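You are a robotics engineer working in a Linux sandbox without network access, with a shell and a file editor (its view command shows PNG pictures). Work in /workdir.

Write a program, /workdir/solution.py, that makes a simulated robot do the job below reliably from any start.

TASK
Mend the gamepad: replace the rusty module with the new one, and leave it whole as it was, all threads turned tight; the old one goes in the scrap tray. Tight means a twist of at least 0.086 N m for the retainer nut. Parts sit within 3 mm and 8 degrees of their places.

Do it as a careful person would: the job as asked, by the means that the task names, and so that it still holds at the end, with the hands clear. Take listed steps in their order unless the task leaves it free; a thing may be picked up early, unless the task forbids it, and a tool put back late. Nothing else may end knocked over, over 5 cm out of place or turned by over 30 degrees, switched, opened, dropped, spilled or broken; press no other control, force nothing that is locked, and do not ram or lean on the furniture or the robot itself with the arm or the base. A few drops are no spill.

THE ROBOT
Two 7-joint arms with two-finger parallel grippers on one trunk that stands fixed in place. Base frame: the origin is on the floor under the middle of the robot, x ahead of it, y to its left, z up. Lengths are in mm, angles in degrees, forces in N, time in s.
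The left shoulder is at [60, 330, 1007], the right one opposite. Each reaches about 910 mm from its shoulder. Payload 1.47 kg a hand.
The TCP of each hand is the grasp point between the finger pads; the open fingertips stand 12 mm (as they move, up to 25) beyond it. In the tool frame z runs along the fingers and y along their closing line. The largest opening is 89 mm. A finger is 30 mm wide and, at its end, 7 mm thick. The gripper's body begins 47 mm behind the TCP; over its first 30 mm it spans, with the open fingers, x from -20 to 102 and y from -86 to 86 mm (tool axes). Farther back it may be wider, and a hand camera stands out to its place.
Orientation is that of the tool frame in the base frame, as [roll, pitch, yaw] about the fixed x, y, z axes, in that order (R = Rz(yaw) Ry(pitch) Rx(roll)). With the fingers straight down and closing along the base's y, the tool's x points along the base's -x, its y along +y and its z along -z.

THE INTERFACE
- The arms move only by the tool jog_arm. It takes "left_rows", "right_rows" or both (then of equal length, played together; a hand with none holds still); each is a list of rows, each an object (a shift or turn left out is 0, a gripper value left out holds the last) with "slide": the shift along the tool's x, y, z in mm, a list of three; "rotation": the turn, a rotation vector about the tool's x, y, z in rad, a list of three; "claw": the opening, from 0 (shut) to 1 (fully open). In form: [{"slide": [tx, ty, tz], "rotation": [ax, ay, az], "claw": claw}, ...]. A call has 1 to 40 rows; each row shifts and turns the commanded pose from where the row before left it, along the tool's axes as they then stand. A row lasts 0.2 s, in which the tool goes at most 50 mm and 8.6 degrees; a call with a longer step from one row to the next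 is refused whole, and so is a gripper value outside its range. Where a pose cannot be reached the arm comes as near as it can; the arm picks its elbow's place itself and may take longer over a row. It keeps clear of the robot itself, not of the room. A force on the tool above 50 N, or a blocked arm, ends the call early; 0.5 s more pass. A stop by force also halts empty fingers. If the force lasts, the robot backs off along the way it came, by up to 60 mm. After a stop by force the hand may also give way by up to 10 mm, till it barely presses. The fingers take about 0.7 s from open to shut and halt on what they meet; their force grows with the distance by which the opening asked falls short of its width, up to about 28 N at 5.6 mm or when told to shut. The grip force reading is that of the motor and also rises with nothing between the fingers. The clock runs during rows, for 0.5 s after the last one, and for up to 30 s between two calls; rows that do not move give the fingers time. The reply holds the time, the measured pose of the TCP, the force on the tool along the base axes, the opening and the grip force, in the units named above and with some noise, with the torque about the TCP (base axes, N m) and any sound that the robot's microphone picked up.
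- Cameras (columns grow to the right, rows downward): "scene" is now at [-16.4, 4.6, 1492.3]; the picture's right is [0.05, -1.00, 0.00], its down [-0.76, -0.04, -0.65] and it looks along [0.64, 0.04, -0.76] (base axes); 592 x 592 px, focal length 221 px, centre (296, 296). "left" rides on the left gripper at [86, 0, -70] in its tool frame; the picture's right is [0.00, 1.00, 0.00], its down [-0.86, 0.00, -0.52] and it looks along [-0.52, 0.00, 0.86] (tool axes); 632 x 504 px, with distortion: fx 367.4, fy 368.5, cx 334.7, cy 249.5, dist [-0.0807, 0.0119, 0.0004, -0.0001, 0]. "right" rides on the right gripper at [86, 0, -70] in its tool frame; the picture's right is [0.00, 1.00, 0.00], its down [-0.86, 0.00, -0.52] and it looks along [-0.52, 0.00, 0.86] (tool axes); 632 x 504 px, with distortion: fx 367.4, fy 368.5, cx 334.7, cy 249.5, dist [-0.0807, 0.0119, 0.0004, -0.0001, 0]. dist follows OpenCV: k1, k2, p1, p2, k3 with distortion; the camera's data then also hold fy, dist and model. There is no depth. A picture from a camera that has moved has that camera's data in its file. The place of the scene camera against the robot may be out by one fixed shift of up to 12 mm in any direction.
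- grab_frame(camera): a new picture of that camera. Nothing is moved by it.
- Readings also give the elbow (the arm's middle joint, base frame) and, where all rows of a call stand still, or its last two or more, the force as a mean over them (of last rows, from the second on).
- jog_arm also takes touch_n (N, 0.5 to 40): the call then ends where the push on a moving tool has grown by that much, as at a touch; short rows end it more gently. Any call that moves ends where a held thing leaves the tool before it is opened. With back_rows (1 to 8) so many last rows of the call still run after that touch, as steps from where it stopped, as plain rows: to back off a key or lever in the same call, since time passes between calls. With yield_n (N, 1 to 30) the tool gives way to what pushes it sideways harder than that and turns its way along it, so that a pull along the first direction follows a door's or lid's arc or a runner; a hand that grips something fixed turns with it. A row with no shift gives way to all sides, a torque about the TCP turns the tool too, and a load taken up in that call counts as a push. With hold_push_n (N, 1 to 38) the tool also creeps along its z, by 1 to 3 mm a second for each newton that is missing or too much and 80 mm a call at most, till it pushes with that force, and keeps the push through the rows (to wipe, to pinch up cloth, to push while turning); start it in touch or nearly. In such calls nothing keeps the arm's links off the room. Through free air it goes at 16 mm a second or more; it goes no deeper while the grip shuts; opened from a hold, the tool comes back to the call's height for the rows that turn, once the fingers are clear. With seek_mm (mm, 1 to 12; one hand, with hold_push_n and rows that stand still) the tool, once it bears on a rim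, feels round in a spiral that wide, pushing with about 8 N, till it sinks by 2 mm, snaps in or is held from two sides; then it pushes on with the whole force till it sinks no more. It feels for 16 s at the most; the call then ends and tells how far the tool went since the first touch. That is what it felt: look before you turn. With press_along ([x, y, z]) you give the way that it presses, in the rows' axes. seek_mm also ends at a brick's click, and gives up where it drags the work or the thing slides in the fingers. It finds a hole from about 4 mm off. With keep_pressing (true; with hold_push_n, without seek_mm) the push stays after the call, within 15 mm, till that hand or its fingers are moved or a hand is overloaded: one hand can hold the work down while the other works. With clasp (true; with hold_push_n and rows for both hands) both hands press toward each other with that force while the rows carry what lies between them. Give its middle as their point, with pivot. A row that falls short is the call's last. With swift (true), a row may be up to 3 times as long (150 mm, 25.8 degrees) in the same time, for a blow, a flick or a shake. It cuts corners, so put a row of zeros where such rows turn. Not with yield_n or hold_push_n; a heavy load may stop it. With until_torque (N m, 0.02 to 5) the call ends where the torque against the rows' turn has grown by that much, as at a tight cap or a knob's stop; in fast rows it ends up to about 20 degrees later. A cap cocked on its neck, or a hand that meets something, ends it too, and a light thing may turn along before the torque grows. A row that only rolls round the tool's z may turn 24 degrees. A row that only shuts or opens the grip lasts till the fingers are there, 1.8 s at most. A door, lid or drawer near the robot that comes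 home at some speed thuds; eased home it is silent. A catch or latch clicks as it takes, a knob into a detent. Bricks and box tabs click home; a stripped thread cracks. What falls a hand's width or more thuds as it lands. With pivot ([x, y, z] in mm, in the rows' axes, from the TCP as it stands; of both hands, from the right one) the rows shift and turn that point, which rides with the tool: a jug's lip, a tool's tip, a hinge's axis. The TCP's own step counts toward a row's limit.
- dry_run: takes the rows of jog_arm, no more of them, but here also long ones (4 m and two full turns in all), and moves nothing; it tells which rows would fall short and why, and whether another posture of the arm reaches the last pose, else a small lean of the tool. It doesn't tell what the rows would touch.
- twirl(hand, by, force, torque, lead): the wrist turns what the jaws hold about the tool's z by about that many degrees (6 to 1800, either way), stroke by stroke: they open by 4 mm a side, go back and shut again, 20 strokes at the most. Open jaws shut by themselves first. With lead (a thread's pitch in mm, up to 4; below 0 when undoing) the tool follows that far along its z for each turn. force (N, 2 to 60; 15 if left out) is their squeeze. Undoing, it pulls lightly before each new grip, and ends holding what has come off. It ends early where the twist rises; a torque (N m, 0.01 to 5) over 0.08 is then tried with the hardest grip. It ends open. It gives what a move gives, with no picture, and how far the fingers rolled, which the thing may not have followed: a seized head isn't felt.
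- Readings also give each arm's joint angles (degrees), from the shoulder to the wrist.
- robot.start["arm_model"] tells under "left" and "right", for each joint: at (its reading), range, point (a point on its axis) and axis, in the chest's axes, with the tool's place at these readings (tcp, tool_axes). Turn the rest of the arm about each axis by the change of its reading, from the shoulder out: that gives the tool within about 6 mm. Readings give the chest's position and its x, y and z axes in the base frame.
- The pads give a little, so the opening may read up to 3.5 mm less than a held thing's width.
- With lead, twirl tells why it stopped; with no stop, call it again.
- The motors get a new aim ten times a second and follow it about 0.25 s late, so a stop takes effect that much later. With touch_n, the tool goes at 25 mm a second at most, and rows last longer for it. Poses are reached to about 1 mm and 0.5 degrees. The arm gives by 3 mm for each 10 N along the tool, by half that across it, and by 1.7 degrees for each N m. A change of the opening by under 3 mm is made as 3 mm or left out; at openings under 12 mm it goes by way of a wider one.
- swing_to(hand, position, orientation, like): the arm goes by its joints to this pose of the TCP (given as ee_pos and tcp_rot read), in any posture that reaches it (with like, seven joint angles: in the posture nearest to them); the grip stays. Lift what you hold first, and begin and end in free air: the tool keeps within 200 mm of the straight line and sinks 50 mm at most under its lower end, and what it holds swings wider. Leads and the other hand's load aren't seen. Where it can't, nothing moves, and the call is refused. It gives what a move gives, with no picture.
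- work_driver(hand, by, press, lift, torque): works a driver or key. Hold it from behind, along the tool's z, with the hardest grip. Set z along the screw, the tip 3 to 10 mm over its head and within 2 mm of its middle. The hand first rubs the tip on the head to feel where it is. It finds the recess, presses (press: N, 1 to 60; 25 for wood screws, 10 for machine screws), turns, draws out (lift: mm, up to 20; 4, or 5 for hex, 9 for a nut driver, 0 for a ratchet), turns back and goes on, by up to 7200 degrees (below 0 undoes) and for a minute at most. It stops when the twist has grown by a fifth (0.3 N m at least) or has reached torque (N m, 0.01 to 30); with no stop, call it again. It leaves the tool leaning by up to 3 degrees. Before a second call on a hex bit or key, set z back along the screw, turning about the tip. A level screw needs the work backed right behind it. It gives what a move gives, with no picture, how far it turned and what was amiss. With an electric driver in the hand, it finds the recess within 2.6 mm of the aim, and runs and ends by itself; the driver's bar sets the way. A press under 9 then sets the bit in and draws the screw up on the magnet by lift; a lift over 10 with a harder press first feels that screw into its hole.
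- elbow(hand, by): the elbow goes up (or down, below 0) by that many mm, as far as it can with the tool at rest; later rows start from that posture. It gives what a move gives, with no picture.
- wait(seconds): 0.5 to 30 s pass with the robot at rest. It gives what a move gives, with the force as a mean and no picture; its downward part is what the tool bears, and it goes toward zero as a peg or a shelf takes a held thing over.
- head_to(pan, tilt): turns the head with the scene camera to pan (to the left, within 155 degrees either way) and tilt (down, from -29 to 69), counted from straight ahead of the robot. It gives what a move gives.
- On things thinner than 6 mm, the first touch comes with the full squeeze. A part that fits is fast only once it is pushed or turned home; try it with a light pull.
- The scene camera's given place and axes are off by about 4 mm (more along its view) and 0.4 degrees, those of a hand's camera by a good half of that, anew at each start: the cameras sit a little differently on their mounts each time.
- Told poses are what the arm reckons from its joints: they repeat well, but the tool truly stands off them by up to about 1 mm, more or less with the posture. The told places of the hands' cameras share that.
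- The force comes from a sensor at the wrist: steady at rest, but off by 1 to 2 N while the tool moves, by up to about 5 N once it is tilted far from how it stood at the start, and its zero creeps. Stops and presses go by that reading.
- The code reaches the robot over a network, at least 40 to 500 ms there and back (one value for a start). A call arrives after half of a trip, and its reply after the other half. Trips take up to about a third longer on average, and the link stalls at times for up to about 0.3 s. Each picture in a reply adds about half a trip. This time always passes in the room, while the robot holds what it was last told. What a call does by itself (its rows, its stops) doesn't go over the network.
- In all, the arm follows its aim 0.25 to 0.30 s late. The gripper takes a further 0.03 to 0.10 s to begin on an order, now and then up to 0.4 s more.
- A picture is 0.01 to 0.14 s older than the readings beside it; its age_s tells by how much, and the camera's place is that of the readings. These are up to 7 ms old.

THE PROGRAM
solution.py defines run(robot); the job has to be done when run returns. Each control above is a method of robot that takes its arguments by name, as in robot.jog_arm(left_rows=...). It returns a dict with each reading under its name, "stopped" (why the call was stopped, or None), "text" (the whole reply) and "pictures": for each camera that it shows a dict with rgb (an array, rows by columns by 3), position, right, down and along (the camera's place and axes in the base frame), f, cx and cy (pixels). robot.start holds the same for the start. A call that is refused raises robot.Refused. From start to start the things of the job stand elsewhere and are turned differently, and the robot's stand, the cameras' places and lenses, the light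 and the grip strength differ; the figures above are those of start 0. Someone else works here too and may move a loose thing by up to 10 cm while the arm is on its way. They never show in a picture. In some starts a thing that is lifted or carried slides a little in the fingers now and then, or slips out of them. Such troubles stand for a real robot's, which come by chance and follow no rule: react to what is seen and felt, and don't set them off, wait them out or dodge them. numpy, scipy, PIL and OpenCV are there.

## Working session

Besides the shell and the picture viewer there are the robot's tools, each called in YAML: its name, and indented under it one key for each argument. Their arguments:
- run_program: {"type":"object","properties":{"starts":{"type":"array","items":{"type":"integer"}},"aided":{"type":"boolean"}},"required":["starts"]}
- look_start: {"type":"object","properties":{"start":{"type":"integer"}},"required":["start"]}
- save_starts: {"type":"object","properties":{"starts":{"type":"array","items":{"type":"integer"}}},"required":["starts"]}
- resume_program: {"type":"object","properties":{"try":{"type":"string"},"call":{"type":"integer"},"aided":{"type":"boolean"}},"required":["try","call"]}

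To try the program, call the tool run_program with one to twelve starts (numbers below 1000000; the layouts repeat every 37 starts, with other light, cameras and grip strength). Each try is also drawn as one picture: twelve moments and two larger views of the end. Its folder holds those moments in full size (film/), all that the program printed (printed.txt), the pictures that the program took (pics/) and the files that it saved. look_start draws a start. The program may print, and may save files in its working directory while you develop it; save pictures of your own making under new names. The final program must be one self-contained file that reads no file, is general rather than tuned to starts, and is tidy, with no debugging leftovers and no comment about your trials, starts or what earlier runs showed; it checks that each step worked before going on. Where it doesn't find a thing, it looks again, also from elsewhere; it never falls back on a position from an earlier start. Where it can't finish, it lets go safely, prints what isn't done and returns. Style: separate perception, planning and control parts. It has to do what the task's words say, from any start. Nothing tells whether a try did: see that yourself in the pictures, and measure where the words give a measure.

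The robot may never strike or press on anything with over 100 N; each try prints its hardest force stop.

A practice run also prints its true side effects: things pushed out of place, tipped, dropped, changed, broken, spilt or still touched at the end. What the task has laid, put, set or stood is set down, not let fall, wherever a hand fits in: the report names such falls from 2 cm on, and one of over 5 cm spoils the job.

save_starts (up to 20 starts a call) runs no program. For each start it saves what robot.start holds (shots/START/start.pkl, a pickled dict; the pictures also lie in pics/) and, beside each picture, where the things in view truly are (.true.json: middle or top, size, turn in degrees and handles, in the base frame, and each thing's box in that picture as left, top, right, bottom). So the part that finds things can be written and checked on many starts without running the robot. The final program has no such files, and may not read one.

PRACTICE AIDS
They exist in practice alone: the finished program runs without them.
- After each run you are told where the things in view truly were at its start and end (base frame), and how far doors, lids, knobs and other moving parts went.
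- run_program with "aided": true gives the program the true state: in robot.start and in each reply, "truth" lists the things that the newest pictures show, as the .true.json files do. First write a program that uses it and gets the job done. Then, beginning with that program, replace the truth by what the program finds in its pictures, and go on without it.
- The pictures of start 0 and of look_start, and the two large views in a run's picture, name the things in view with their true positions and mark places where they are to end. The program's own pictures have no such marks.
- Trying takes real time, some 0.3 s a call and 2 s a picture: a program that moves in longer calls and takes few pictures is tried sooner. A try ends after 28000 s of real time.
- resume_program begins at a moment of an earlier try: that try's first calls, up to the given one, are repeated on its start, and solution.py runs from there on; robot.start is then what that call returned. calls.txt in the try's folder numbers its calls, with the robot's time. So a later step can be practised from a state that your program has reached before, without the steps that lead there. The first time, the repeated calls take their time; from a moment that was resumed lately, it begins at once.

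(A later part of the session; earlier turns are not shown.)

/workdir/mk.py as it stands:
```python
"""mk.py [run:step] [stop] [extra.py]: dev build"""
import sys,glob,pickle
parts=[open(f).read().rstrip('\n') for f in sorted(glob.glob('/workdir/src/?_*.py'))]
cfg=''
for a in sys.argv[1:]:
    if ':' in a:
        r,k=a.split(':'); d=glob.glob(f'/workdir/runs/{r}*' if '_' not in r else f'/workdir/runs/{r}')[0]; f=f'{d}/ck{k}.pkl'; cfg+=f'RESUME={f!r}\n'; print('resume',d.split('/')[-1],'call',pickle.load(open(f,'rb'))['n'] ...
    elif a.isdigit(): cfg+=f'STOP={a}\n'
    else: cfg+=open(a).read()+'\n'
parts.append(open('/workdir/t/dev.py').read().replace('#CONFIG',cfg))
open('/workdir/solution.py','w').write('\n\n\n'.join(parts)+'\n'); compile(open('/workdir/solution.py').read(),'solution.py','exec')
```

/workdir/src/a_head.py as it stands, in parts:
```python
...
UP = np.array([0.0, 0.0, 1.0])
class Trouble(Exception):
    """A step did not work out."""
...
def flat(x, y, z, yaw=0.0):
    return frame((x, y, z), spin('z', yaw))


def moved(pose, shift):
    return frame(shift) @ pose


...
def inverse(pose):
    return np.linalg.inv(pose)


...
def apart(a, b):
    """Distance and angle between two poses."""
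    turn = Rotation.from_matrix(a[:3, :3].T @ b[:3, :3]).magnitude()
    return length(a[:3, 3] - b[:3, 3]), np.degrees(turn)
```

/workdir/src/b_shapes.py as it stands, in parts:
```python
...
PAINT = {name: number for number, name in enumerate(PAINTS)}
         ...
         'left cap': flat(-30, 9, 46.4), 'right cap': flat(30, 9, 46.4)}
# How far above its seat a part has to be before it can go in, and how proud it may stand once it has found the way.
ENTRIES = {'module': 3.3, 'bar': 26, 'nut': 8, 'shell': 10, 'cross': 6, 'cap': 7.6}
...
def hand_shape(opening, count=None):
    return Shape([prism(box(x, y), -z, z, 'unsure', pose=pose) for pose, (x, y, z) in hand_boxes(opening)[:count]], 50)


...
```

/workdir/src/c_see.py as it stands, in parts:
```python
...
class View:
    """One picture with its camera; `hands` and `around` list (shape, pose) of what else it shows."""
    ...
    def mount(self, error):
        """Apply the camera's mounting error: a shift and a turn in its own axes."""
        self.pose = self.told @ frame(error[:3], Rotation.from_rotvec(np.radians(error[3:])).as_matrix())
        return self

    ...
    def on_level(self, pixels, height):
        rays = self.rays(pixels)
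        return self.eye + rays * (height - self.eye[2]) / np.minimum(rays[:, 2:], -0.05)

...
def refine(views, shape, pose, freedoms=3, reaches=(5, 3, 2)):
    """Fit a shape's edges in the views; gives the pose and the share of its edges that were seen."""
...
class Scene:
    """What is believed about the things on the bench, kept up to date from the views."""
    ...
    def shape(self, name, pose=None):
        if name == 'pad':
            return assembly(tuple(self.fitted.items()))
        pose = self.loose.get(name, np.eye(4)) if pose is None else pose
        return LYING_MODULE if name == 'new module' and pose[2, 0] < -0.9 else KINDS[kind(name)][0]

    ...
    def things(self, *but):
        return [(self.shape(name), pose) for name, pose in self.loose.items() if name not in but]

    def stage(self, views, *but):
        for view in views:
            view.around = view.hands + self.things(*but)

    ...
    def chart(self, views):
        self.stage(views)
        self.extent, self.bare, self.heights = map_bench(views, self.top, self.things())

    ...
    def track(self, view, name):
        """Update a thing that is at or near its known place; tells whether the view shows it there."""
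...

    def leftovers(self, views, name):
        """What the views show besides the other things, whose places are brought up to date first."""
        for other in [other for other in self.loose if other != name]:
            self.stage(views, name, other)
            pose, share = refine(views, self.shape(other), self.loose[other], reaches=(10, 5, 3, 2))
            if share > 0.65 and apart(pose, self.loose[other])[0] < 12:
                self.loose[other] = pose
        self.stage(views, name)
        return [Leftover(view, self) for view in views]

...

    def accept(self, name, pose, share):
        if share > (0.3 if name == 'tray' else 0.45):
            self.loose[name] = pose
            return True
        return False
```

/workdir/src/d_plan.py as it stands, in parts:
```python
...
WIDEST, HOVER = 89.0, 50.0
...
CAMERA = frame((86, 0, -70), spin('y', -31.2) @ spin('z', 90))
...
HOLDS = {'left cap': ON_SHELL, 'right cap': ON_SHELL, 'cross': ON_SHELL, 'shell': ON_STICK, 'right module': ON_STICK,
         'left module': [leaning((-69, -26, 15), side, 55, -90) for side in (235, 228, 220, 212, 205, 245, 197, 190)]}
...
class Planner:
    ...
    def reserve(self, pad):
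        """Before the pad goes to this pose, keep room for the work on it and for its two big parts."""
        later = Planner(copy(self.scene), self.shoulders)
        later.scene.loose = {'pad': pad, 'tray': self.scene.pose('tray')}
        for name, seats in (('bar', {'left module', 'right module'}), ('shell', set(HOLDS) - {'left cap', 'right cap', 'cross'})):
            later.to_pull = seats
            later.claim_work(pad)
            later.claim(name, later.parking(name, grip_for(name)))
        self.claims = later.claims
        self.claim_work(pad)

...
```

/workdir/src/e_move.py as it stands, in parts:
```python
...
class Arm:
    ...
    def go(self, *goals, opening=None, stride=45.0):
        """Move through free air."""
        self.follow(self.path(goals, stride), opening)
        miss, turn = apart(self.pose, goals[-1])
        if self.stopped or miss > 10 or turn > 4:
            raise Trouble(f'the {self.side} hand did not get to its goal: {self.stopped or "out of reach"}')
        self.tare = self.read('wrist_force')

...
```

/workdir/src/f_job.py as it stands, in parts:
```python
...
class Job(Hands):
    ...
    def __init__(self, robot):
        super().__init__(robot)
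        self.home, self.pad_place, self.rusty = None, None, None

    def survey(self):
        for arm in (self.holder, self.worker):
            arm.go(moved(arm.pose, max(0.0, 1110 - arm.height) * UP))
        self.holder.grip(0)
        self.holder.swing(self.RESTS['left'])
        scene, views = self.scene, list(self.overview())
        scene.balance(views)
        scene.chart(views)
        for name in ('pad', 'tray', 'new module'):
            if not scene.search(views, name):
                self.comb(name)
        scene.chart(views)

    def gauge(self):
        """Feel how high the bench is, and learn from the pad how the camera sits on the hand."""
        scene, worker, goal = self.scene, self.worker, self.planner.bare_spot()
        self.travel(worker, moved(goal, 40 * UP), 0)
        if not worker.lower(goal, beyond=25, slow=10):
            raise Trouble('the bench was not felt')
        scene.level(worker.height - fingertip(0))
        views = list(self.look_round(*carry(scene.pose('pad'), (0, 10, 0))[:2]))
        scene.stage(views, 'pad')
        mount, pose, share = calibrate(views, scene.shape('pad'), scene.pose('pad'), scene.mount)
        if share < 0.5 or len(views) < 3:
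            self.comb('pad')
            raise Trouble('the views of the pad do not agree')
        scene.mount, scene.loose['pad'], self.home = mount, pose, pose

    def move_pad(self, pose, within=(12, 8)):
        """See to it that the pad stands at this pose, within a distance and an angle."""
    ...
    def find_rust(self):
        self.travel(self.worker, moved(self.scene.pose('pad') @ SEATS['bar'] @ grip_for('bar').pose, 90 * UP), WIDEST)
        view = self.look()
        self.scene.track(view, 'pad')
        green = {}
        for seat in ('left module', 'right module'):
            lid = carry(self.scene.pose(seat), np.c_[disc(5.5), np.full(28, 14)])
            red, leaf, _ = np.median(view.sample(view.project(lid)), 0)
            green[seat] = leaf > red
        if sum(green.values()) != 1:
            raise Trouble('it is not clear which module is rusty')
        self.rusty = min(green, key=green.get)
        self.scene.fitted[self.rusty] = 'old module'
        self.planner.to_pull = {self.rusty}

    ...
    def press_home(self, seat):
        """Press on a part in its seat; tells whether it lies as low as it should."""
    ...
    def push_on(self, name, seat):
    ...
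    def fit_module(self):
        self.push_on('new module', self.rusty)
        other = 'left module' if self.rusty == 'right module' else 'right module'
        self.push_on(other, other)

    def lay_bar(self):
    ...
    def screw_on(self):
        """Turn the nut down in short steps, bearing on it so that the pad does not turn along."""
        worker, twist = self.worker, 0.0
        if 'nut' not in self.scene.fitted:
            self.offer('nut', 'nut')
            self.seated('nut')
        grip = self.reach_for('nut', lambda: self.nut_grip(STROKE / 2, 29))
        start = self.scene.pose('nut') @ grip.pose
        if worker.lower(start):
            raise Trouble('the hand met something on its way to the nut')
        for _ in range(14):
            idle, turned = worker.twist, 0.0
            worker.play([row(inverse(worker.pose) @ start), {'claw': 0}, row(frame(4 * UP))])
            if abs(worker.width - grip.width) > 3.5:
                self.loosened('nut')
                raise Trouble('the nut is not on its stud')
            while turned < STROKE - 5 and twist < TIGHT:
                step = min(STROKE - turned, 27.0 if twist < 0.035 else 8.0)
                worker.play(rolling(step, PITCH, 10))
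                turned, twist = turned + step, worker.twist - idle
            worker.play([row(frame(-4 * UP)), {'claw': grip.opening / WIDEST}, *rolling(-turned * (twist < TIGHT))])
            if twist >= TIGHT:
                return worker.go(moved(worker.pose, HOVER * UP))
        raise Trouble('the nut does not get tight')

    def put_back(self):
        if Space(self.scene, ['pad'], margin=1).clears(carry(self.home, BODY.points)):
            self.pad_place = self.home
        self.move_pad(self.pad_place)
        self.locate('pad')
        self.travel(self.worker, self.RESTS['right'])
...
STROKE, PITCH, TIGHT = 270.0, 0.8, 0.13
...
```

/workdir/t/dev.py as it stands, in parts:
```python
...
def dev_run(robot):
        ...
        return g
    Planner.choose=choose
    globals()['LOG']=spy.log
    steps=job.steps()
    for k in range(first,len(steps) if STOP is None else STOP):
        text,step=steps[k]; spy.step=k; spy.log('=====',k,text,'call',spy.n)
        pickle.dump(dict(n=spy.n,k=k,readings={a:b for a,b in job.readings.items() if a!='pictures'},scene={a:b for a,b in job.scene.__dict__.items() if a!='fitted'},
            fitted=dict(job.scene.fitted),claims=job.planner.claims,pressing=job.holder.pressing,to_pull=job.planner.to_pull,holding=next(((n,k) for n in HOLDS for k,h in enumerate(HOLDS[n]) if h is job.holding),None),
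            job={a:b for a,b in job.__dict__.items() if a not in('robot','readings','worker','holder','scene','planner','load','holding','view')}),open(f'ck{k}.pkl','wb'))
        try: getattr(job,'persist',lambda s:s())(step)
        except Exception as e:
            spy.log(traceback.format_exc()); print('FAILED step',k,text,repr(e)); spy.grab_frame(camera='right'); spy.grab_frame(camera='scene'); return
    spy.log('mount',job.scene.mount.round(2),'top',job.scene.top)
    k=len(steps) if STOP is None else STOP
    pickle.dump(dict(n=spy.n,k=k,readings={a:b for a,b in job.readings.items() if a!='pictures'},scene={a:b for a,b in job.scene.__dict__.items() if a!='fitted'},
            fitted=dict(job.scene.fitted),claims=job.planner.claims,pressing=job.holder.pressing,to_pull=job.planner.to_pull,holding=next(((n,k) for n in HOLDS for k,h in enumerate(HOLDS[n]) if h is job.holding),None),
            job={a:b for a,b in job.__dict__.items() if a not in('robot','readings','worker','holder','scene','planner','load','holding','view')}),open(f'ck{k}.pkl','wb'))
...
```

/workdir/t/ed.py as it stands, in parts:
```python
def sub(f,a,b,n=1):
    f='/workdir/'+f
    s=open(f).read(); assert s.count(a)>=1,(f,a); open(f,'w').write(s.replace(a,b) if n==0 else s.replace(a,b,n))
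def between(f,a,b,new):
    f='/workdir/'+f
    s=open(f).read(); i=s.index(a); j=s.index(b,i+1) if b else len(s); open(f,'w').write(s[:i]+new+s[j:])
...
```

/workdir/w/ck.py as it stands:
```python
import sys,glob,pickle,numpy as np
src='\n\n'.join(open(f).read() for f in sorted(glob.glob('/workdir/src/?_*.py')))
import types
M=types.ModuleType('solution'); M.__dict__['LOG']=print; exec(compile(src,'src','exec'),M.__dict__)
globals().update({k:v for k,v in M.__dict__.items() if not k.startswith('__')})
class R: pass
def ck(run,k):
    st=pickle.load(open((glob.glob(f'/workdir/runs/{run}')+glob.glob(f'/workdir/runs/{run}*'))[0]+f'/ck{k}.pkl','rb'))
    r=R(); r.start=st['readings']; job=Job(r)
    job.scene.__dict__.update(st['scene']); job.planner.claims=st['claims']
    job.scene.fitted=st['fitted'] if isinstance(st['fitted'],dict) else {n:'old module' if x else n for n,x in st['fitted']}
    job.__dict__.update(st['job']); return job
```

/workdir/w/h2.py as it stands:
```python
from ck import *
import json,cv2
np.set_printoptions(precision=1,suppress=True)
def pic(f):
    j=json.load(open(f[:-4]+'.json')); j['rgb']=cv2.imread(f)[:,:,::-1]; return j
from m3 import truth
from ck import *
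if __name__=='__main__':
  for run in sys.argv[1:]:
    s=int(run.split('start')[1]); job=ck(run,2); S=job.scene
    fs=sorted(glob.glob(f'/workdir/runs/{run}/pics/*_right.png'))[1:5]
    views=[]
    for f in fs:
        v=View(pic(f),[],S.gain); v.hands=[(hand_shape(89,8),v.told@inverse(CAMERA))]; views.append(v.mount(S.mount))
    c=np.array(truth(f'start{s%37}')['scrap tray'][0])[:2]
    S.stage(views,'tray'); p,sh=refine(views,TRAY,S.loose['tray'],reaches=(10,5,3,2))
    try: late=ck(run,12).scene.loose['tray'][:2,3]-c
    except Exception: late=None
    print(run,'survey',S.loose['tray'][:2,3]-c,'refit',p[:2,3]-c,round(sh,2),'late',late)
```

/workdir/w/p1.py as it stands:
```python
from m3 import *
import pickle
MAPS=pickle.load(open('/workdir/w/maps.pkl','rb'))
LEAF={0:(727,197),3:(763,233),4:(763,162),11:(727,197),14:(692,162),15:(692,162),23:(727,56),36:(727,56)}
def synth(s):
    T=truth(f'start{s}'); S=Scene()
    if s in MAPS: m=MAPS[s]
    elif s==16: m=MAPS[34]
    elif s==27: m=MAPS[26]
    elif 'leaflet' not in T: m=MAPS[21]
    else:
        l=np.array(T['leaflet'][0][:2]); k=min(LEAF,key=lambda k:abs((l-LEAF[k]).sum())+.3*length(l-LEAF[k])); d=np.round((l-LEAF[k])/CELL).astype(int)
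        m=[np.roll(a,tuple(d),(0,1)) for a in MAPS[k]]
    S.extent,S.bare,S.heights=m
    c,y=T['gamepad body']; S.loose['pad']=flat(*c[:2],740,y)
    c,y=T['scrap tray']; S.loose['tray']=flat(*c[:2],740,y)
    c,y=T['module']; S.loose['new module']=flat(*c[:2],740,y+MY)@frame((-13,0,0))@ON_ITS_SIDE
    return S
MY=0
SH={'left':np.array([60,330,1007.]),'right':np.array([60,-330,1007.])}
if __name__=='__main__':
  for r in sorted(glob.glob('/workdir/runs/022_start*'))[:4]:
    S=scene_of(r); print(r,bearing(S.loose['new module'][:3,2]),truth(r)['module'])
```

```bash
cd /workdir && grep -B8 -A22 "see cross \[ 685.6" runs/045_start16/log.txt | cut -c1-170 | grep -v "spot cross" | head -50
```

```text
202 drops>travel>go>order R t 441.2 [565.8, -130.2, 877.7] F [-0.6, -0.1, 0.3] Mz 0.01 w 88.3  q [22, 20, 0, 107, 0, 54, 0] el 1266
203 drops>look PIC
204 drops>travel>go>order R t 443.9 [566.9, -129.8, 879.2] F [-0.5, -0.1, 0.0] Mz 0.02 w 88.3  q [28, 20, -8, 107, 3, 54, 53] el 1266
205 drops>look PIC
206 drops>travel>go>order R t 446.7 [566.1, -130.3, 968.7] F [-0.4, 0.2, 0.1] Mz 0.01 w 88.3  q [34, 14, -14, 99, 4, 67, 107] el 1278
207 drops>look PIC
208 reach_for>travel>go>order R t 449.2 [683.9, -156.2, 814.7] F [-0.5, -0.1, 0.3] Mz 0.02 w 32.4  q [20, 44, -6, 78, 5, 58, 55] el 1180
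209 pick>reach_for>locate>look PIC
    see cross [ 685.6 -155.5  738.5] -89.1 share 0.31 [ 0.9 -0.1  0. ]
210 look_down>travel>go>order R t 452.1 [647.5, -154.4, 915.8] F [-0.5, -0.3, 0.0] Mz 0.04 w 88.8  q [28, 15, -11, 119, -22, 18, 38] el 1276
211 reach_for>locate>look_down>look PIC
212 look_down>travel>go>order R t 454.3 [646.7, -154.4, 1096.2] F [-0.5, -0.1, 0.3] Mz 0.02 w 88.8  q [26, 4, -7, 102, -13, 44, 26] el 1295
213 reach_for>locate>look_down>look PIC
    see cross [ 648.8 -117.8  738.5] 2.0 share 0.42 [-35.9  37.6   0. ]
214 look_down>travel>go>order R t 457.2 [413.1, -199.4, 1095.1] F [-0.3, 0.0, 0.1] Mz 0.01 w 88.8  q [29, -42, -1, 142, -19, 53, 36] el 1259
215 reach_for>locate>look_down>look PIC
216 look_down>travel>go>order R t 459.9 [483.9, 59.8, 1096.4] F [-0.5, 0.0, 0.2] Mz 0.02 w 88.8  q [32, 3, 20, 101, -29, 59, 63] el 1297
217 reach_for>locate>look_down>look PIC
    see cross [ 650.3 -119.8  738.5] 8.5 share 0.5 [-34.3  35.5   0. ]
Traceback (most recent call last):
  File "solution.py", line 1776, in dev_run
    try: getattr(job,'persist',lambda s:s())(step)
         ~~~~~~~~~~~~~~~~~~~~~~~~~~~~~~~~~~~^^^^^^
  File "solution.py", line 1713, in <lambda>
    Job.persist=lambda self,step: step()
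                                  ~~~~^^
  File "solution.py", line 1696, in drops
    self.pick(name,lambda:standing_grips(name))
    ~~~~~~~~~^^^^^^^^^^^^^^^^^^^^^^^^^^^^^^^^^^
  File "solution.py", line 1291, in pick
    self.take(name, self.reach_for(name, lambda: self.planner.choose(name, grips(), self.worker.pose)))
```

```bash
cd /workdir/w && cat > h5.py <<'EOF'
from h2 import *
import collections
rng=np.random.default_rng(0); out=collections.defaultdict(list)
for run in ['051_start16','051_start22','051_start34','051_start4','050_start21','050_start24','050_start27','050_start7']:
    S=ck(run,13).scene
    fs=sorted(glob.glob(f'/workdir/runs/{run}/pics/*_right.png'))
    for f in rng.choice(fs[10:],5,replace=False):
        v=View(pic(f),[],S.gain); v.hands=v.around=[(hand_shape(w,8),v.told@inverse(CAMERA)) for w in (20,35,60,89)]; v.mount(S.mount)
        wood=cv2.erode((v.paints==PAINT['wood']).astype(np.uint8),np.ones((61,61),np.uint8)); ys,xs=np.nonzero(wood[80:400,100:540])
        if not len(ys): continue
        for name in ('cross','nut','left cap','bar','new module','old module'):
            k=rng.integers(len(ys)); p=v.on_level(np.array([[xs[k]+100,ys[k]+80.]]),S.top)[0]
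            T=Scene(); T.top=S.top; T.mount=S.mount; K=flat(*p,rng.uniform(0,360)); T.loose={name:K}
            T.accept=lambda n,pose,share: out[n].append((round(share,2),round(apart(pose,K)[0],1)))
            T.track(v,name)
for n,l in out.items(): print(n,len(l),sorted(l)[::-1][:7])
EOF
python3 h5.py
```

```text
cross 40 [(0.17, 22.9), (0.11, 23.3), (0.07, 12.1), (0.01, 18.1), (0.01, 16.9), (0.0, 0.0), (0.0, 0.0)]
nut 40 [(0.15, 19.3), (0.14, 18.9), (0.09, 19.0), (0.07, 22.0), (0.04, 21.0), (0.03, 4.8), (0.0, 4.9)]
left cap 40 [(0.11, 15.5), (0.06, 17.2), (0.01, 19.0), (0.0, 1.8), (0.0, 0.0), (0.0, 0.0), (0.0, 0.0)]
bar 40 [(0.38, 14.2), (0.19, 51.6), (0.18, 33.8), (0.16, 19.0), (0.13, 31.1), (0.12, 37.8), (0.09, 27.8)]
new module 40 [(0.13, 24.2), (0.1, 24.9), (0.09, 9.1), (0.08, 21.2), (0.08, 19.8), (0.08, 12.3), (0.08, 11.9)]
old module 40 [(0.25, 22.0), (0.23, 22.1), (0.21, 21.7), (0.11, 20.7), (0.11, 12.4), (0.1, 26.2), (0.08, 12.9)]
```

```bash
cd /workdir && PYTHONPATH=t python3 - <<'EOF'
from ed import *
between(C,"    def accept(self, name, pose, share):","\x00" if 0 else "        return False\n\x00"[:0]+"        return False",'''    def accept(self, name, pose, share):
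        """Take over a good fit; a poor one may still confirm that a thing is where it was believed to be."""
        confirmed = share > 0.2 and name in self.loose and apart(pose, self.loose[name])[0] < 2
        if share > 0.45:
            self.loose[name] = pose
        return share > 0.45 or confirmed
@@''')
sub(C,"@@        return False\n","")
sub(C,'''    def leftovers(self, views, name):
        """What the views show besides the other things, whose places are brought up to date first."""
        for other in [other for other in self.loose if other != name]:
            self.stage(views, name, other)
            pose, share = refine(views, self.shape(other), self.loose[other], reaches=(10, 5, 3, 2))
            if share > 0.65 and apart(pose, self.loose[other])[0] < 12:
                self.loose[other] = pose
''','''    def polish(self, views, but):
        """Bring the places of all things but one up to date."""
        for name in [name for name in self.loose if name != but]:
            self.stage(views, name, but)
            pose, share = refine(views, self.shape(name), self.loose[name], reaches=(10, 5, 3, 2))
            if share > 0.6 and apart(pose, self.loose[name])[0] < 12:
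                self.loose[name] = pose

    def leftovers(self, views, name):
        """What the views show besides the other things."""
        self.polish(views, name)
''')
sub(F,"        self.home, self.pad_place, self.rusty = None, None, None","        self.first_views, self.home, self.pad_place, self.rusty = [], None, None, None")
sub(F,"        scene.chart(views)\n\n    def gauge","        scene.chart(views)\n        self.first_views = views\n\n    def gauge")
sub(F,"        scene.mount, scene.loose['pad'], self.home = mount, pose, pose\n","        scene.mount, scene.loose['pad'], self.home = mount, pose, pose\n        scene.polish([view.mount(mount) for view in self.first_views], 'pad')\n")
sub('t/dev.py',"'holding','view')","'holding','view','first_views')",0)
EOF
tail -12 src/c_see.py; cat t/ed.py
```

```text
        rest = ON_ITS_SIDE if name.endswith('module') and tilt_of(free) > 45 else np.eye(4)
        level = flat(0, 0, self.top, bearing(free[:3, :3] @ rest[0, :3])) @ rest
        shift = carry(free, shape.middle) - carry(level, shape.middle)
        if abs(shift[2]) < 5 and apart(level, free)[1] < 30:
            yield 0.15, refine(views, self.shape(name, level), moved(level, shift * (1, 1, 0)))[0]

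    def accept(self, name, pose, share):
        """Take over a good fit; a poor one may still confirm that a thing is where it was believed to be."""
        confirmed = share > 0.2 and name in self.loose and apart(pose, self.loose[name])[0] < 2
        if share > 0.45:
            self.loose[name] = pose
        return share > 0.45 or confirmed
def sub(f,a,b,n=1):
    f='/workdir/'+f
    s=open(f).read(); assert s.count(a)>=1,(f,a); open(f,'w').write(s.replace(a,b) if n==0 else s.replace(a,b,n))
def between(f,a,b,new):
    f='/workdir/'+f
    s=open(f).read(); i=s.index(a); j=s.index(b,i+1) if b else len(s); open(f,'w').write(s[:i]+new+s[j:])
B,C,D,E,F='src/b_shapes.py','src/c_see.py','src/d_plan.py','src/e_move.py','src/f_job.py'
```

```bash
cd /workdir && PYTHONPATH=t python3 - <<'EOF'
from ed import *
sub(F,'''            if twist >= TIGHT:
                return worker.go(moved(worker.pose, HOVER * UP))
        raise Trouble('the nut does not get tight')
''','''            if twist >= TIGHT:
                break
        else:
            raise Trouble('the nut does not get tight')
        worker.go(moved(worker.pose, HOVER * UP))
        if worker.sounds.count('pop') > worker.sounds.count('snap'):
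            for seat in MODULES:
                self.press_home(seat)
''')
sub(F,"for seat in ('left module', 'right module'):","for seat in MODULES:")
sub(F,'''        other = 'left module' if self.rusty == 'right module' else 'right module'
        self.push_on(other, other)
''','''        for seat in MODULES - {self.rusty}:
            self.push_on(seat, seat)
''')
sub(D,"(('bar', {'left module', 'right module'}), ('shell', set(HOLDS) - {'left cap', 'right cap', 'cross'}))","(('bar', MODULES), ('shell', MODULES | {'shell'}))")
sub(B,"# How far above its seat","MODULES = frozenset({'left module', 'right module'})\n# How far above its seat")
EOF
python3 mk.py && cat sm.py && cd w && python3 p3.py t 26 33 1 31 35
```

```text
#!/usr/bin/env python3
"""sm.py RUNPREFIX: one-glance summary of each try"""
import sys,glob,re
T=0
for d in sorted(sum([glob.glob(f'/workdir/runs/{a}*') for a in sys.argv[1:]],[])):
    try: L=open(d+'/log.txt').read().split('\n')
    except: print(d,'no log'); continue
    step=-1; pulls={}; out=[]; snaps={}; mz=0; shares=[]; proud={}; strokes=0; hold={}; prev=None
    for l in L:
        m=re.match(r'===== (\d+)',l)
        if m: step=int(m[1]); continue
        m=re.search(r'\] F \[(.*?)\] Mz (\S+) w (\S+)',l)
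        if m:
            F=[float(x) for x in m[1].split(',')]
            if 'pull>' in l: pulls[step]=max(pulls.get(step,0),-F[2])
            if re.search(r'bear_down>press L|pull_off>press L',l): hold[step]=[round(f) for f in F]
            if 'screw_on' in l: mz=max(mz,float(m[2]))
            if step==8 and re.search(r'unscrew R',l): strokes+=1
            h=re.search(r'heard: (.*?)( stops so far.*)?$',l)
            if h and not(('pull>' in l and h[1].strip()=='pop')): snaps.setdefault(step,[]).append(l.split()[1].split('>')[-1]+':'+h[1].strip())
            if 'STOP' in l and 'changed by as' not in l or 'out of reach' in l or 'leant' in l: out.append(f'{step}: '+re.sub(r'\] F.*?(STOP|out of)',r'] \1',l)[:170])
        m=re.match(r'\s+see (.*?) \[.*share (\S+) ?(.*)',l)
        if m and (float(m[2])<(.55 if m[1]!='tray' else .35)): shares.append(f'{step}:{m[1]} {m[2]}')
        m=re.match(r'\s+(proud|felt|pressed) (\S+)',l)
        if m: proud.setdefault(step,[]).append(m[1][:2]+f'{float(m[2]):.1f}')
        if 'MISHAP' in l or 'Error' in l: out.append(f'{step}: {l[:150]}')
        if 'TRUE' in l and T: out.append(f'{step}: {l.strip()[:150]}') if False else None
    print('##',d.split('/')[-1],'last step',step,'pull',{k:round(v) for k,v in pulls.items()},'Mz',mz,'unscrew calls',strokes)
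    print('   hold',hold); print('   seat',*[f'{k}:'+','.join(v) for k,v in proud.items()])
    print('   heard',*[f'{k}:'+','.join(v) for k,v in snaps.items()])
    if shares: print('   low',*shares[:10])
    for o in out[:12]: print('   ',o)
26 rows 1296 slack (31, 7, 'right') gap (178, 6, 'right') z (980, 19, 'right') 33s  
33 rows 1263 slack (30, 3, 'right') gap (212, 6, 'right') z (980, 19, 'right') 7s  
1 rows 1326 slack (18, 11, 'right') gap (194, 6, 'right') z (980, 19, 'right') 9s  
31 rows 1257 slack (22, 3, 'right') gap (214, 6, 'right') z (980, 19, 'right') 7s  
35 rows 1286 slack (20, 19, 'right') gap (194, 6, 'right') z (980, 19, 'right') 14s  
```

run_program:
  starts: [26,35,31,1,0,2,3,5,6,8]
  aided: true

```text
start 26: the program ran to its end; ended at 1073 s after 538 calls; force stops 0; side effects: none; picture: runs/052_start26/film.png
truly, at the start (base frame, mm): gamepad body middle [693.0, 12.0, 766.0], turned 7.0 degrees; module middle [554.0, 15.0, 750.0], turned -136.0 degrees; top shell middle [693.0, 12.0, 770.0], turned 7.0 degrees; direction cross middle [634.0, 33.0, 791.0], turned 7.0 degrees; thumb cap middle [662.0, 17.0, 795.0], turned 7.0 degrees; thumb cap middle [721.0, 24.0, 795.0], turned 7.0 degrees; scrap tray top [432.0, -22.0, 744.0], turned -9.0 degrees; leaflet middle [575.0, 254.0, 873.0], turned 0.0 degrees; scrap tray middle [432.0, -22.0, 751.0], turned -9.0 degrees; pulley sheave middle [545.0, 435.0, 749.0], turned 180.0 degrees; flanged bearing middle [583.0, 520.0, 748.0], turned 180.0 degrees; flanged bearing middle [645.0, 520.0, 748.0], turned 180.0 degrees
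truly, at the end (base frame, mm): gamepad body middle [693.0, 11.0, 766.0], turned 7.0 degrees; module middle [662.0, 16.0, 774.0], turned -83.0 degrees; top shell middle [693.0, 11.0, 770.0], turned 7.0 degrees; direction cross middle [635.0, 32.0, 791.0], turned 7.0 degrees; thumb cap middle [662.0, 16.0, 795.0], turned -25.0 degrees; thumb cap middle [722.0, 24.0, 795.0], turned -15.0 degrees; rusty module middle [432.0, -21.0, 764.0], turned -99.0 degrees; scrap tray top [432.0, -22.0, 744.0], turned -9.0 degrees; leaflet middle [575.0, 254.0, 873.0], turned 0.0 degrees; pulley sheave middle [545.0, 435.0, 749.0], turned 180.0 degrees; flanged bearing middle [583.0, 520.0, 748.0], turned 180.0 degrees; flanged bearing middle [645.0, 520.0, 748.0], turned 180.0 degrees; knurled nut middle [570.0, 595.0, 747.0], turned -180.0 degrees; knurled nut middle [640.0, 595.0, 747.0], turned -180.0 degrees; pulley wall plate middle [820.0, 455.0, 776.0], turned 180.0 degrees
Mishap: the load slipped out of the fingers.
Mishap: the load slipped out of the fingers.
done to step 20

start 35: the program ran to its end; ended at 1220 s after 559 calls; force stops 0; side effects: none; picture: runs/052_start35/film.png
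truly, at the start (base frame, mm): gamepad body middle [706.0, -159.0, 766.0], turned -76.0 degrees; module middle [874.0, -193.0, 750.0], turned 12.0 degrees; top shell middle [706.0, -159.0, 770.0], turned -76.0 degrees; direction cross middle [720.0, -99.0, 791.0], turned -76.0 degrees; thumb cap middle [708.0, -128.0, 795.0], turned -76.0 degrees; thumb cap middle [722.0, -186.0, 795.0], turned -76.0 degrees; scrap tray top [606.0, 112.0, 744.0], turned -71.0 degrees; scrap tray middle [606.0, 112.0, 751.0], turned -71.0 degrees; leaflet middle [833.0, 162.0, 873.0], turned -45.0 degrees
truly, at the end (base frame, mm): gamepad body middle [706.0, -159.0, 766.0], turned -76.0 degrees; top shell middle [706.0, -159.0, 770.0], turned -76.0 degrees; thumb cap middle [708.0, -128.0, 795.0], turned -79.0 degrees; thumb cap middle [722.0, -186.0, 795.0], turned -75.0 degrees; rusty module middle [607.0, 113.0, 764.0], turned 19.0 degrees; scrap tray top [607.0, 112.0, 744.0], turned -71.0 degrees
done to step 20

start 31: the program ran to its end; ended at 1033 s after 443 calls; force stops 0; side effects: none; picture: runs/052_start31/film.png
truly, at the start (base frame, mm): gamepad body middle [648.0, -168.0, 766.0], turned 8.0 degrees; module middle [841.0, -353.0, 750.0], turned 21.0 degrees; top shell middle [648.0, -168.0, 770.0], turned 8.0 degrees; direction cross middle [590.0, -148.0, 791.0], turned 8.0 degrees; thumb cap middle [617.0, -164.0, 795.0], turned 8.0 degrees; thumb cap middle [676.0, -156.0, 795.0], turned 8.0 degrees; scrap tray top [510.0, -4.0, 744.0], turned -74.0 degrees; scrap tray middle [510.0, -4.0, 751.0], turned -74.0 degrees; leaflet middle [763.0, 91.0, 873.0], turned -45.0 degrees
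truly, at the end (base frame, mm): gamepad body middle [516.0, -148.0, 766.0], turned -103.0 degrees; retainer bar middle [574.0, -155.0, 742.0], turned -104.0 degrees; module middle [532.0, -120.0, 774.0], turned -102.0 degrees; module middle [518.0, -179.0, 774.0], turned -103.0 degrees; retainer nut middle [580.0, -67.0, 745.0], turned -98.0 degrees; top shell middle [756.0, -243.0, 756.0], turned -105.0 degrees; direction cross middle [732.0, -403.0, 745.0], turned -45.0 degrees; thumb cap middle [677.0, -339.0, 748.0], turned -106.0 degrees; rusty module middle [506.0, -1.0, 764.0], turned 15.0 degrees; scrap tray top [507.0, 0.0, 744.0], turned -75.0 degrees; scrap tray middle [507.0, 0.0, 751.0], turned -75.0 degrees; leaflet middle [763.0, 91.0, 873.0], turned -45.0 degrees
Mishap: the load slipped out of the fingers.
Mishap: the new module did not come to rest on the bench.
Mishap: the new module did not come to rest on the bench.
Mishap: the new module is caught.
Mishap: the new module is caught.
Mishap: the new module is caught.
FAILED step 12 fit the new module Trouble('it went wrong again and again')

start 1: the program ran to its end; ended at 1094 s after 552 calls; force stops 0; side effects: none; picture: runs/052_start1/film.png
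truly, at the start (base frame, mm): gamepad body middle [626.0, -64.0, 766.0], turned -7.0 degrees; module middle [780.0, -112.0, 750.0], turned 16.0 degrees; top shell middle [626.0, -64.0, 770.0], turned -7.0 degrees; direction cross middle [574.0, -29.0, 791.0], turned -7.0 degrees; thumb cap middle [597.0, -51.0, 795.0], turned -7.0 degrees; thumb cap middle [657.0, -58.0, 795.0], turned -7.0 degrees; scrap tray top [566.0, 147.0, 744.0], turned -62.0 degrees; scrap tray middle [566.0, 147.0, 751.0], turned -62.0 degrees
truly, at the end (base frame, mm): 
Mishap: the fingers missed the pad.
Mishap: the load slipped out of the fingers.
Mishap: no grip suits the cross.
Mishap: no grip suits the cross.
Mishap: no grip suits the cross.
Mishap: no grip suits the cross.
Mishap: no grip suits the cross.
FAILED step 16 fit the cross Trouble('it went wrong again and again')

start 0: the program ran to its end; ended at 314 s after 144 calls; force stops 0; side effects: none; picture: runs/052_start0/film.png
truly, at the start (base frame, mm): gamepad body middle [634.0, -49.0, 766.0], turned -58.0 degrees; module middle [783.0, -92.0, 750.0], turned -171.0 degrees; top shell middle [634.0, -49.0, 770.0], turned -58.0 degrees; direction cross middle [629.0, 13.0, 791.0], turned -58.0 degrees; thumb cap middle [626.0, -19.0, 795.0], turned -58.0 degrees; thumb cap middle [658.0, -70.0, 795.0], turned -58.0 degrees; scrap tray top [503.0, 95.0, 744.0], turned -124.0 degrees; scrap tray middle [503.0, 95.0, 751.0], turned -124.0 degrees; leaflet middle [727.0, 197.0, 873.0], turned -45.0 degrees
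truly, at the end (base frame, mm): gamepad body middle [621.0, -76.0, 766.0], turned -94.0 degrees; module middle [836.0, -89.0, 750.0], turned -171.0 degrees; top shell middle [621.0, -76.0, 770.0], turned -94.0 degrees; direction cross middle [652.0, -23.0, 791.0], turned -94.0 degrees; thumb cap middle [632.0, -47.0, 795.0], turned -94.0 degrees; thumb cap middle [628.0, -106.0, 795.0], turned -94.0 degrees; scrap tray top [503.0, 95.0, 744.0], turned -124.0 degrees; leaflet middle [1037.0, -108.0, 873.0], turned 135.0 degrees; leaflet middle [727.0, 197.0, 873.0], turned -45.0 degrees; scrap tray middle [503.0, 95.0, 751.0], turned -124.0 degrees
Mishap: no grip suits the new module.
Mishap: no grip suits the new module.
Mishap: no grip suits the new module.
Mishap: no grip suits the new module.
Mishap: no grip suits the new module.
Mishap: no grip suits the new module.
FAILED step 3 stand the new module up Trouble('it went wrong again and again')

start 2: the program ran to its end; ended at 1123 s after 528 calls; force stops 0; side effects: none; picture: runs/052_start2/film.png
truly, at the start (base frame, mm): gamepad body middle [590.0, -236.0, 766.0], turned -76.0 degrees; module middle [657.0, -79.0, 750.0], turned 68.0 degrees; top shell middle [590.0, -236.0, 770.0], turned -76.0 degrees; direction cross middle [605.0, -176.0, 791.0], turned -76.0 degrees; thumb cap middle [592.0, -204.0, 795.0], turned -76.0 degrees; thumb cap middle [606.0, -263.0, 795.0], turned -76.0 degrees; scrap tray top [503.0, -31.0, 744.0], turned -85.0 degrees; scrap tray middle [503.0, -31.0, 751.0], turned -85.0 degrees; leaflet middle [692.0, 91.0, 873.0], turned -45.0 degrees
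truly, at the end (base frame, mm): gamepad body middle [590.0, -235.0, 766.0], turned -77.0 degrees; module middle [592.0, -204.0, 774.0], turned -167.0 degrees; top shell middle [590.0, -235.0, 770.0], turned -77.0 degrees; direction cross middle [605.0, -175.0, 791.0], turned -78.0 degrees; thumb cap middle [592.0, -204.0, 795.0], turned -76.0 degrees; thumb cap middle [606.0, -262.0, 795.0], turned -73.0 degrees; rusty module middle [502.0, -31.0, 764.0], turned 5.0 degrees; scrap tray top [503.0, -31.0, 744.0], turned -85.0 degrees
done to step 20

start 3: the program ran to its end; ended at 976 s after 542 calls; force stops 0; side effects: none; picture: runs/052_start3/film.png
truly, at the start (base frame, mm): gamepad body middle [522.0, 7.0, 766.0], turned -59.0 degrees; module middle [839.0, -87.0, 750.0], turned -156.0 degrees; top shell middle [522.0, 7.0, 770.0], turned -59.0 degrees; direction cross middle [517.0, 68.0, 791.0], turned -59.0 degrees; thumb cap middle [514.0, 37.0, 795.0], turned -59.0 degrees; thumb cap middle [545.0, -14.0, 795.0], turned -59.0 degrees; scrap tray top [633.0, 81.0, 744.0], turned -51.0 degrees; scrap tray middle [633.0, 81.0, 751.0], turned -51.0 degrees; leaflet middle [763.0, 233.0, 873.0], turned -45.0 degrees
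truly, at the end (base frame, mm): gamepad body middle [522.0, 7.0, 766.0], turned -59.0 degrees; top shell middle [522.0, 7.0, 770.0], turned -58.0 degrees; direction cross middle [517.0, 68.0, 791.0], turned -60.0 degrees; thumb cap middle [514.0, 37.0, 795.0], turned -59.0 degrees; thumb cap middle [546.0, -14.0, 795.0], turned -58.0 degrees; rusty module middle [633.0, 81.0, 764.0], turned 40.0 degrees; scrap tray top [633.0, 81.0, 744.0], turned -51.0 degrees; leaflet middle [763.0, 233.0, 873.0], turned -45.0 degrees
done to step 20

start 5: the program ran to its end; ended at 928 s after 517 calls; force stops 0; side effects: none; picture: runs/052_start5/film.png
truly, at the start (base frame, mm): gamepad body middle [637.0, -144.0, 766.0], turned -70.0 degrees; module middle [492.0, 103.0, 750.0], turned 108.0 degrees; top shell middle [637.0, -144.0, 770.0], turned -70.0 degrees; direction cross middle [644.0, -83.0, 791.0], turned -70.0 degrees; thumb cap middle [635.0, -113.0, 795.0], turned -70.0 degrees; thumb cap middle [656.0, -169.0, 795.0], turned -70.0 degrees; scrap tray top [424.0, 19.0, 744.0], turned -34.0 degrees; scrap tray middle [424.0, 19.0, 751.0], turned -34.0 degrees; leaflet middle [692.0, 162.0, 873.0], turned -45.0 degrees
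truly, at the end (base frame, mm): gamepad body middle [637.0, -144.0, 766.0], turned -70.0 degrees; module middle [635.0, -112.0, 774.0], turned 111.0 degrees; top shell middle [637.0, -144.0, 770.0], turned -70.0 degrees; thumb cap middle [635.0, -112.0, 795.0], turned -73.0 degrees; thumb cap middle [656.0, -169.0, 795.0], turned -69.0 degrees; rusty module middle [423.0, 20.0, 764.0], turned 56.0 degrees; scrap tray top [424.0, 20.0, 744.0], turned -34.0 degrees; leaflet middle [692.0, 162.0, 873.0], turned -45.0 degrees
done to step 20

start 6: the program ran to its end; ended at 1017 s after 551 calls; force stops 0; side effects: none; picture: runs/052_start6/film.png
truly, at the start (base frame, mm): gamepad body middle [701.0, -125.0, 766.0], turned -5.0 degrees; module middle [839.0, -182.0, 750.0], turned 11.0 degrees; top shell middle [701.0, -125.0, 770.0], turned -5.0 degrees; direction cross middle [649.0, -92.0, 791.0], turned -5.0 degrees; thumb cap middle [672.0, -114.0, 795.0], turned -5.0 degrees; thumb cap middle [732.0, -119.0, 795.0], turned -5.0 degrees; scrap tray top [538.0, 109.0, 744.0], turned 176.0 degrees; scrap tray middle [538.0, 109.0, 751.0], turned 176.0 degrees
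truly, at the end (base frame, mm): gamepad body middle [701.0, -126.0, 766.0], turned -5.0 degrees; top shell middle [701.0, -126.0, 770.0], turned -5.0 degrees; direction cross middle [649.0, -93.0, 791.0], turned -6.0 degrees; thumb cap middle [672.0, -114.0, 795.0], turned -7.0 degrees; thumb cap middle [732.0, -119.0, 795.0], turned -3.0 degrees; rusty module middle [539.0, 109.0, 764.0], turned 85.0 degrees; scrap tray top [539.0, 110.0, 744.0], turned 176.0 degrees
Mishap: the hand met something on its way to the nut.
done to step 20

start 8: the program ran to its end; ended at 1025 s after 538 calls; force stops 0; side effects: none; picture: runs/052_start8/film.png
truly, at the start (base frame, mm): gamepad body middle [640.0, -158.0, 766.0], turned -18.0 degrees; module middle [739.0, -266.0, 750.0], turned 50.0 degrees; top shell middle [640.0, -158.0, 770.0], turned -18.0 degrees; direction cross middle [596.0, -115.0, 791.0], turned -18.0 degrees; thumb cap middle [614.0, -140.0, 795.0], turned -18.0 degrees; thumb cap middle [671.0, -159.0, 795.0], turned -18.0 degrees; scrap tray top [467.0, 23.0, 744.0], turned 57.0 degrees; scrap tray middle [467.0, 23.0, 751.0], turned 57.0 degrees; leaflet middle [727.0, 127.0, 873.0], turned -45.0 degrees
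truly, at the end (base frame, mm): gamepad body middle [640.0, -158.0, 766.0], turned -19.0 degrees; module middle [615.0, -140.0, 774.0], turned 161.0 degrees; top shell middle [640.0, -158.0, 770.0], turned -18.0 degrees; direction cross middle [597.0, -114.0, 791.0], turned -20.0 degrees; thumb cap middle [615.0, -140.0, 795.0], turned -24.0 degrees; thumb cap middle [672.0, -159.0, 795.0], turned -17.0 degrees; rusty module middle [467.0, 23.0, 764.0], turned 147.0 degrees; scrap tray top [467.0, 23.0, 744.0], turned 57.0 degrees
done to step 20
```

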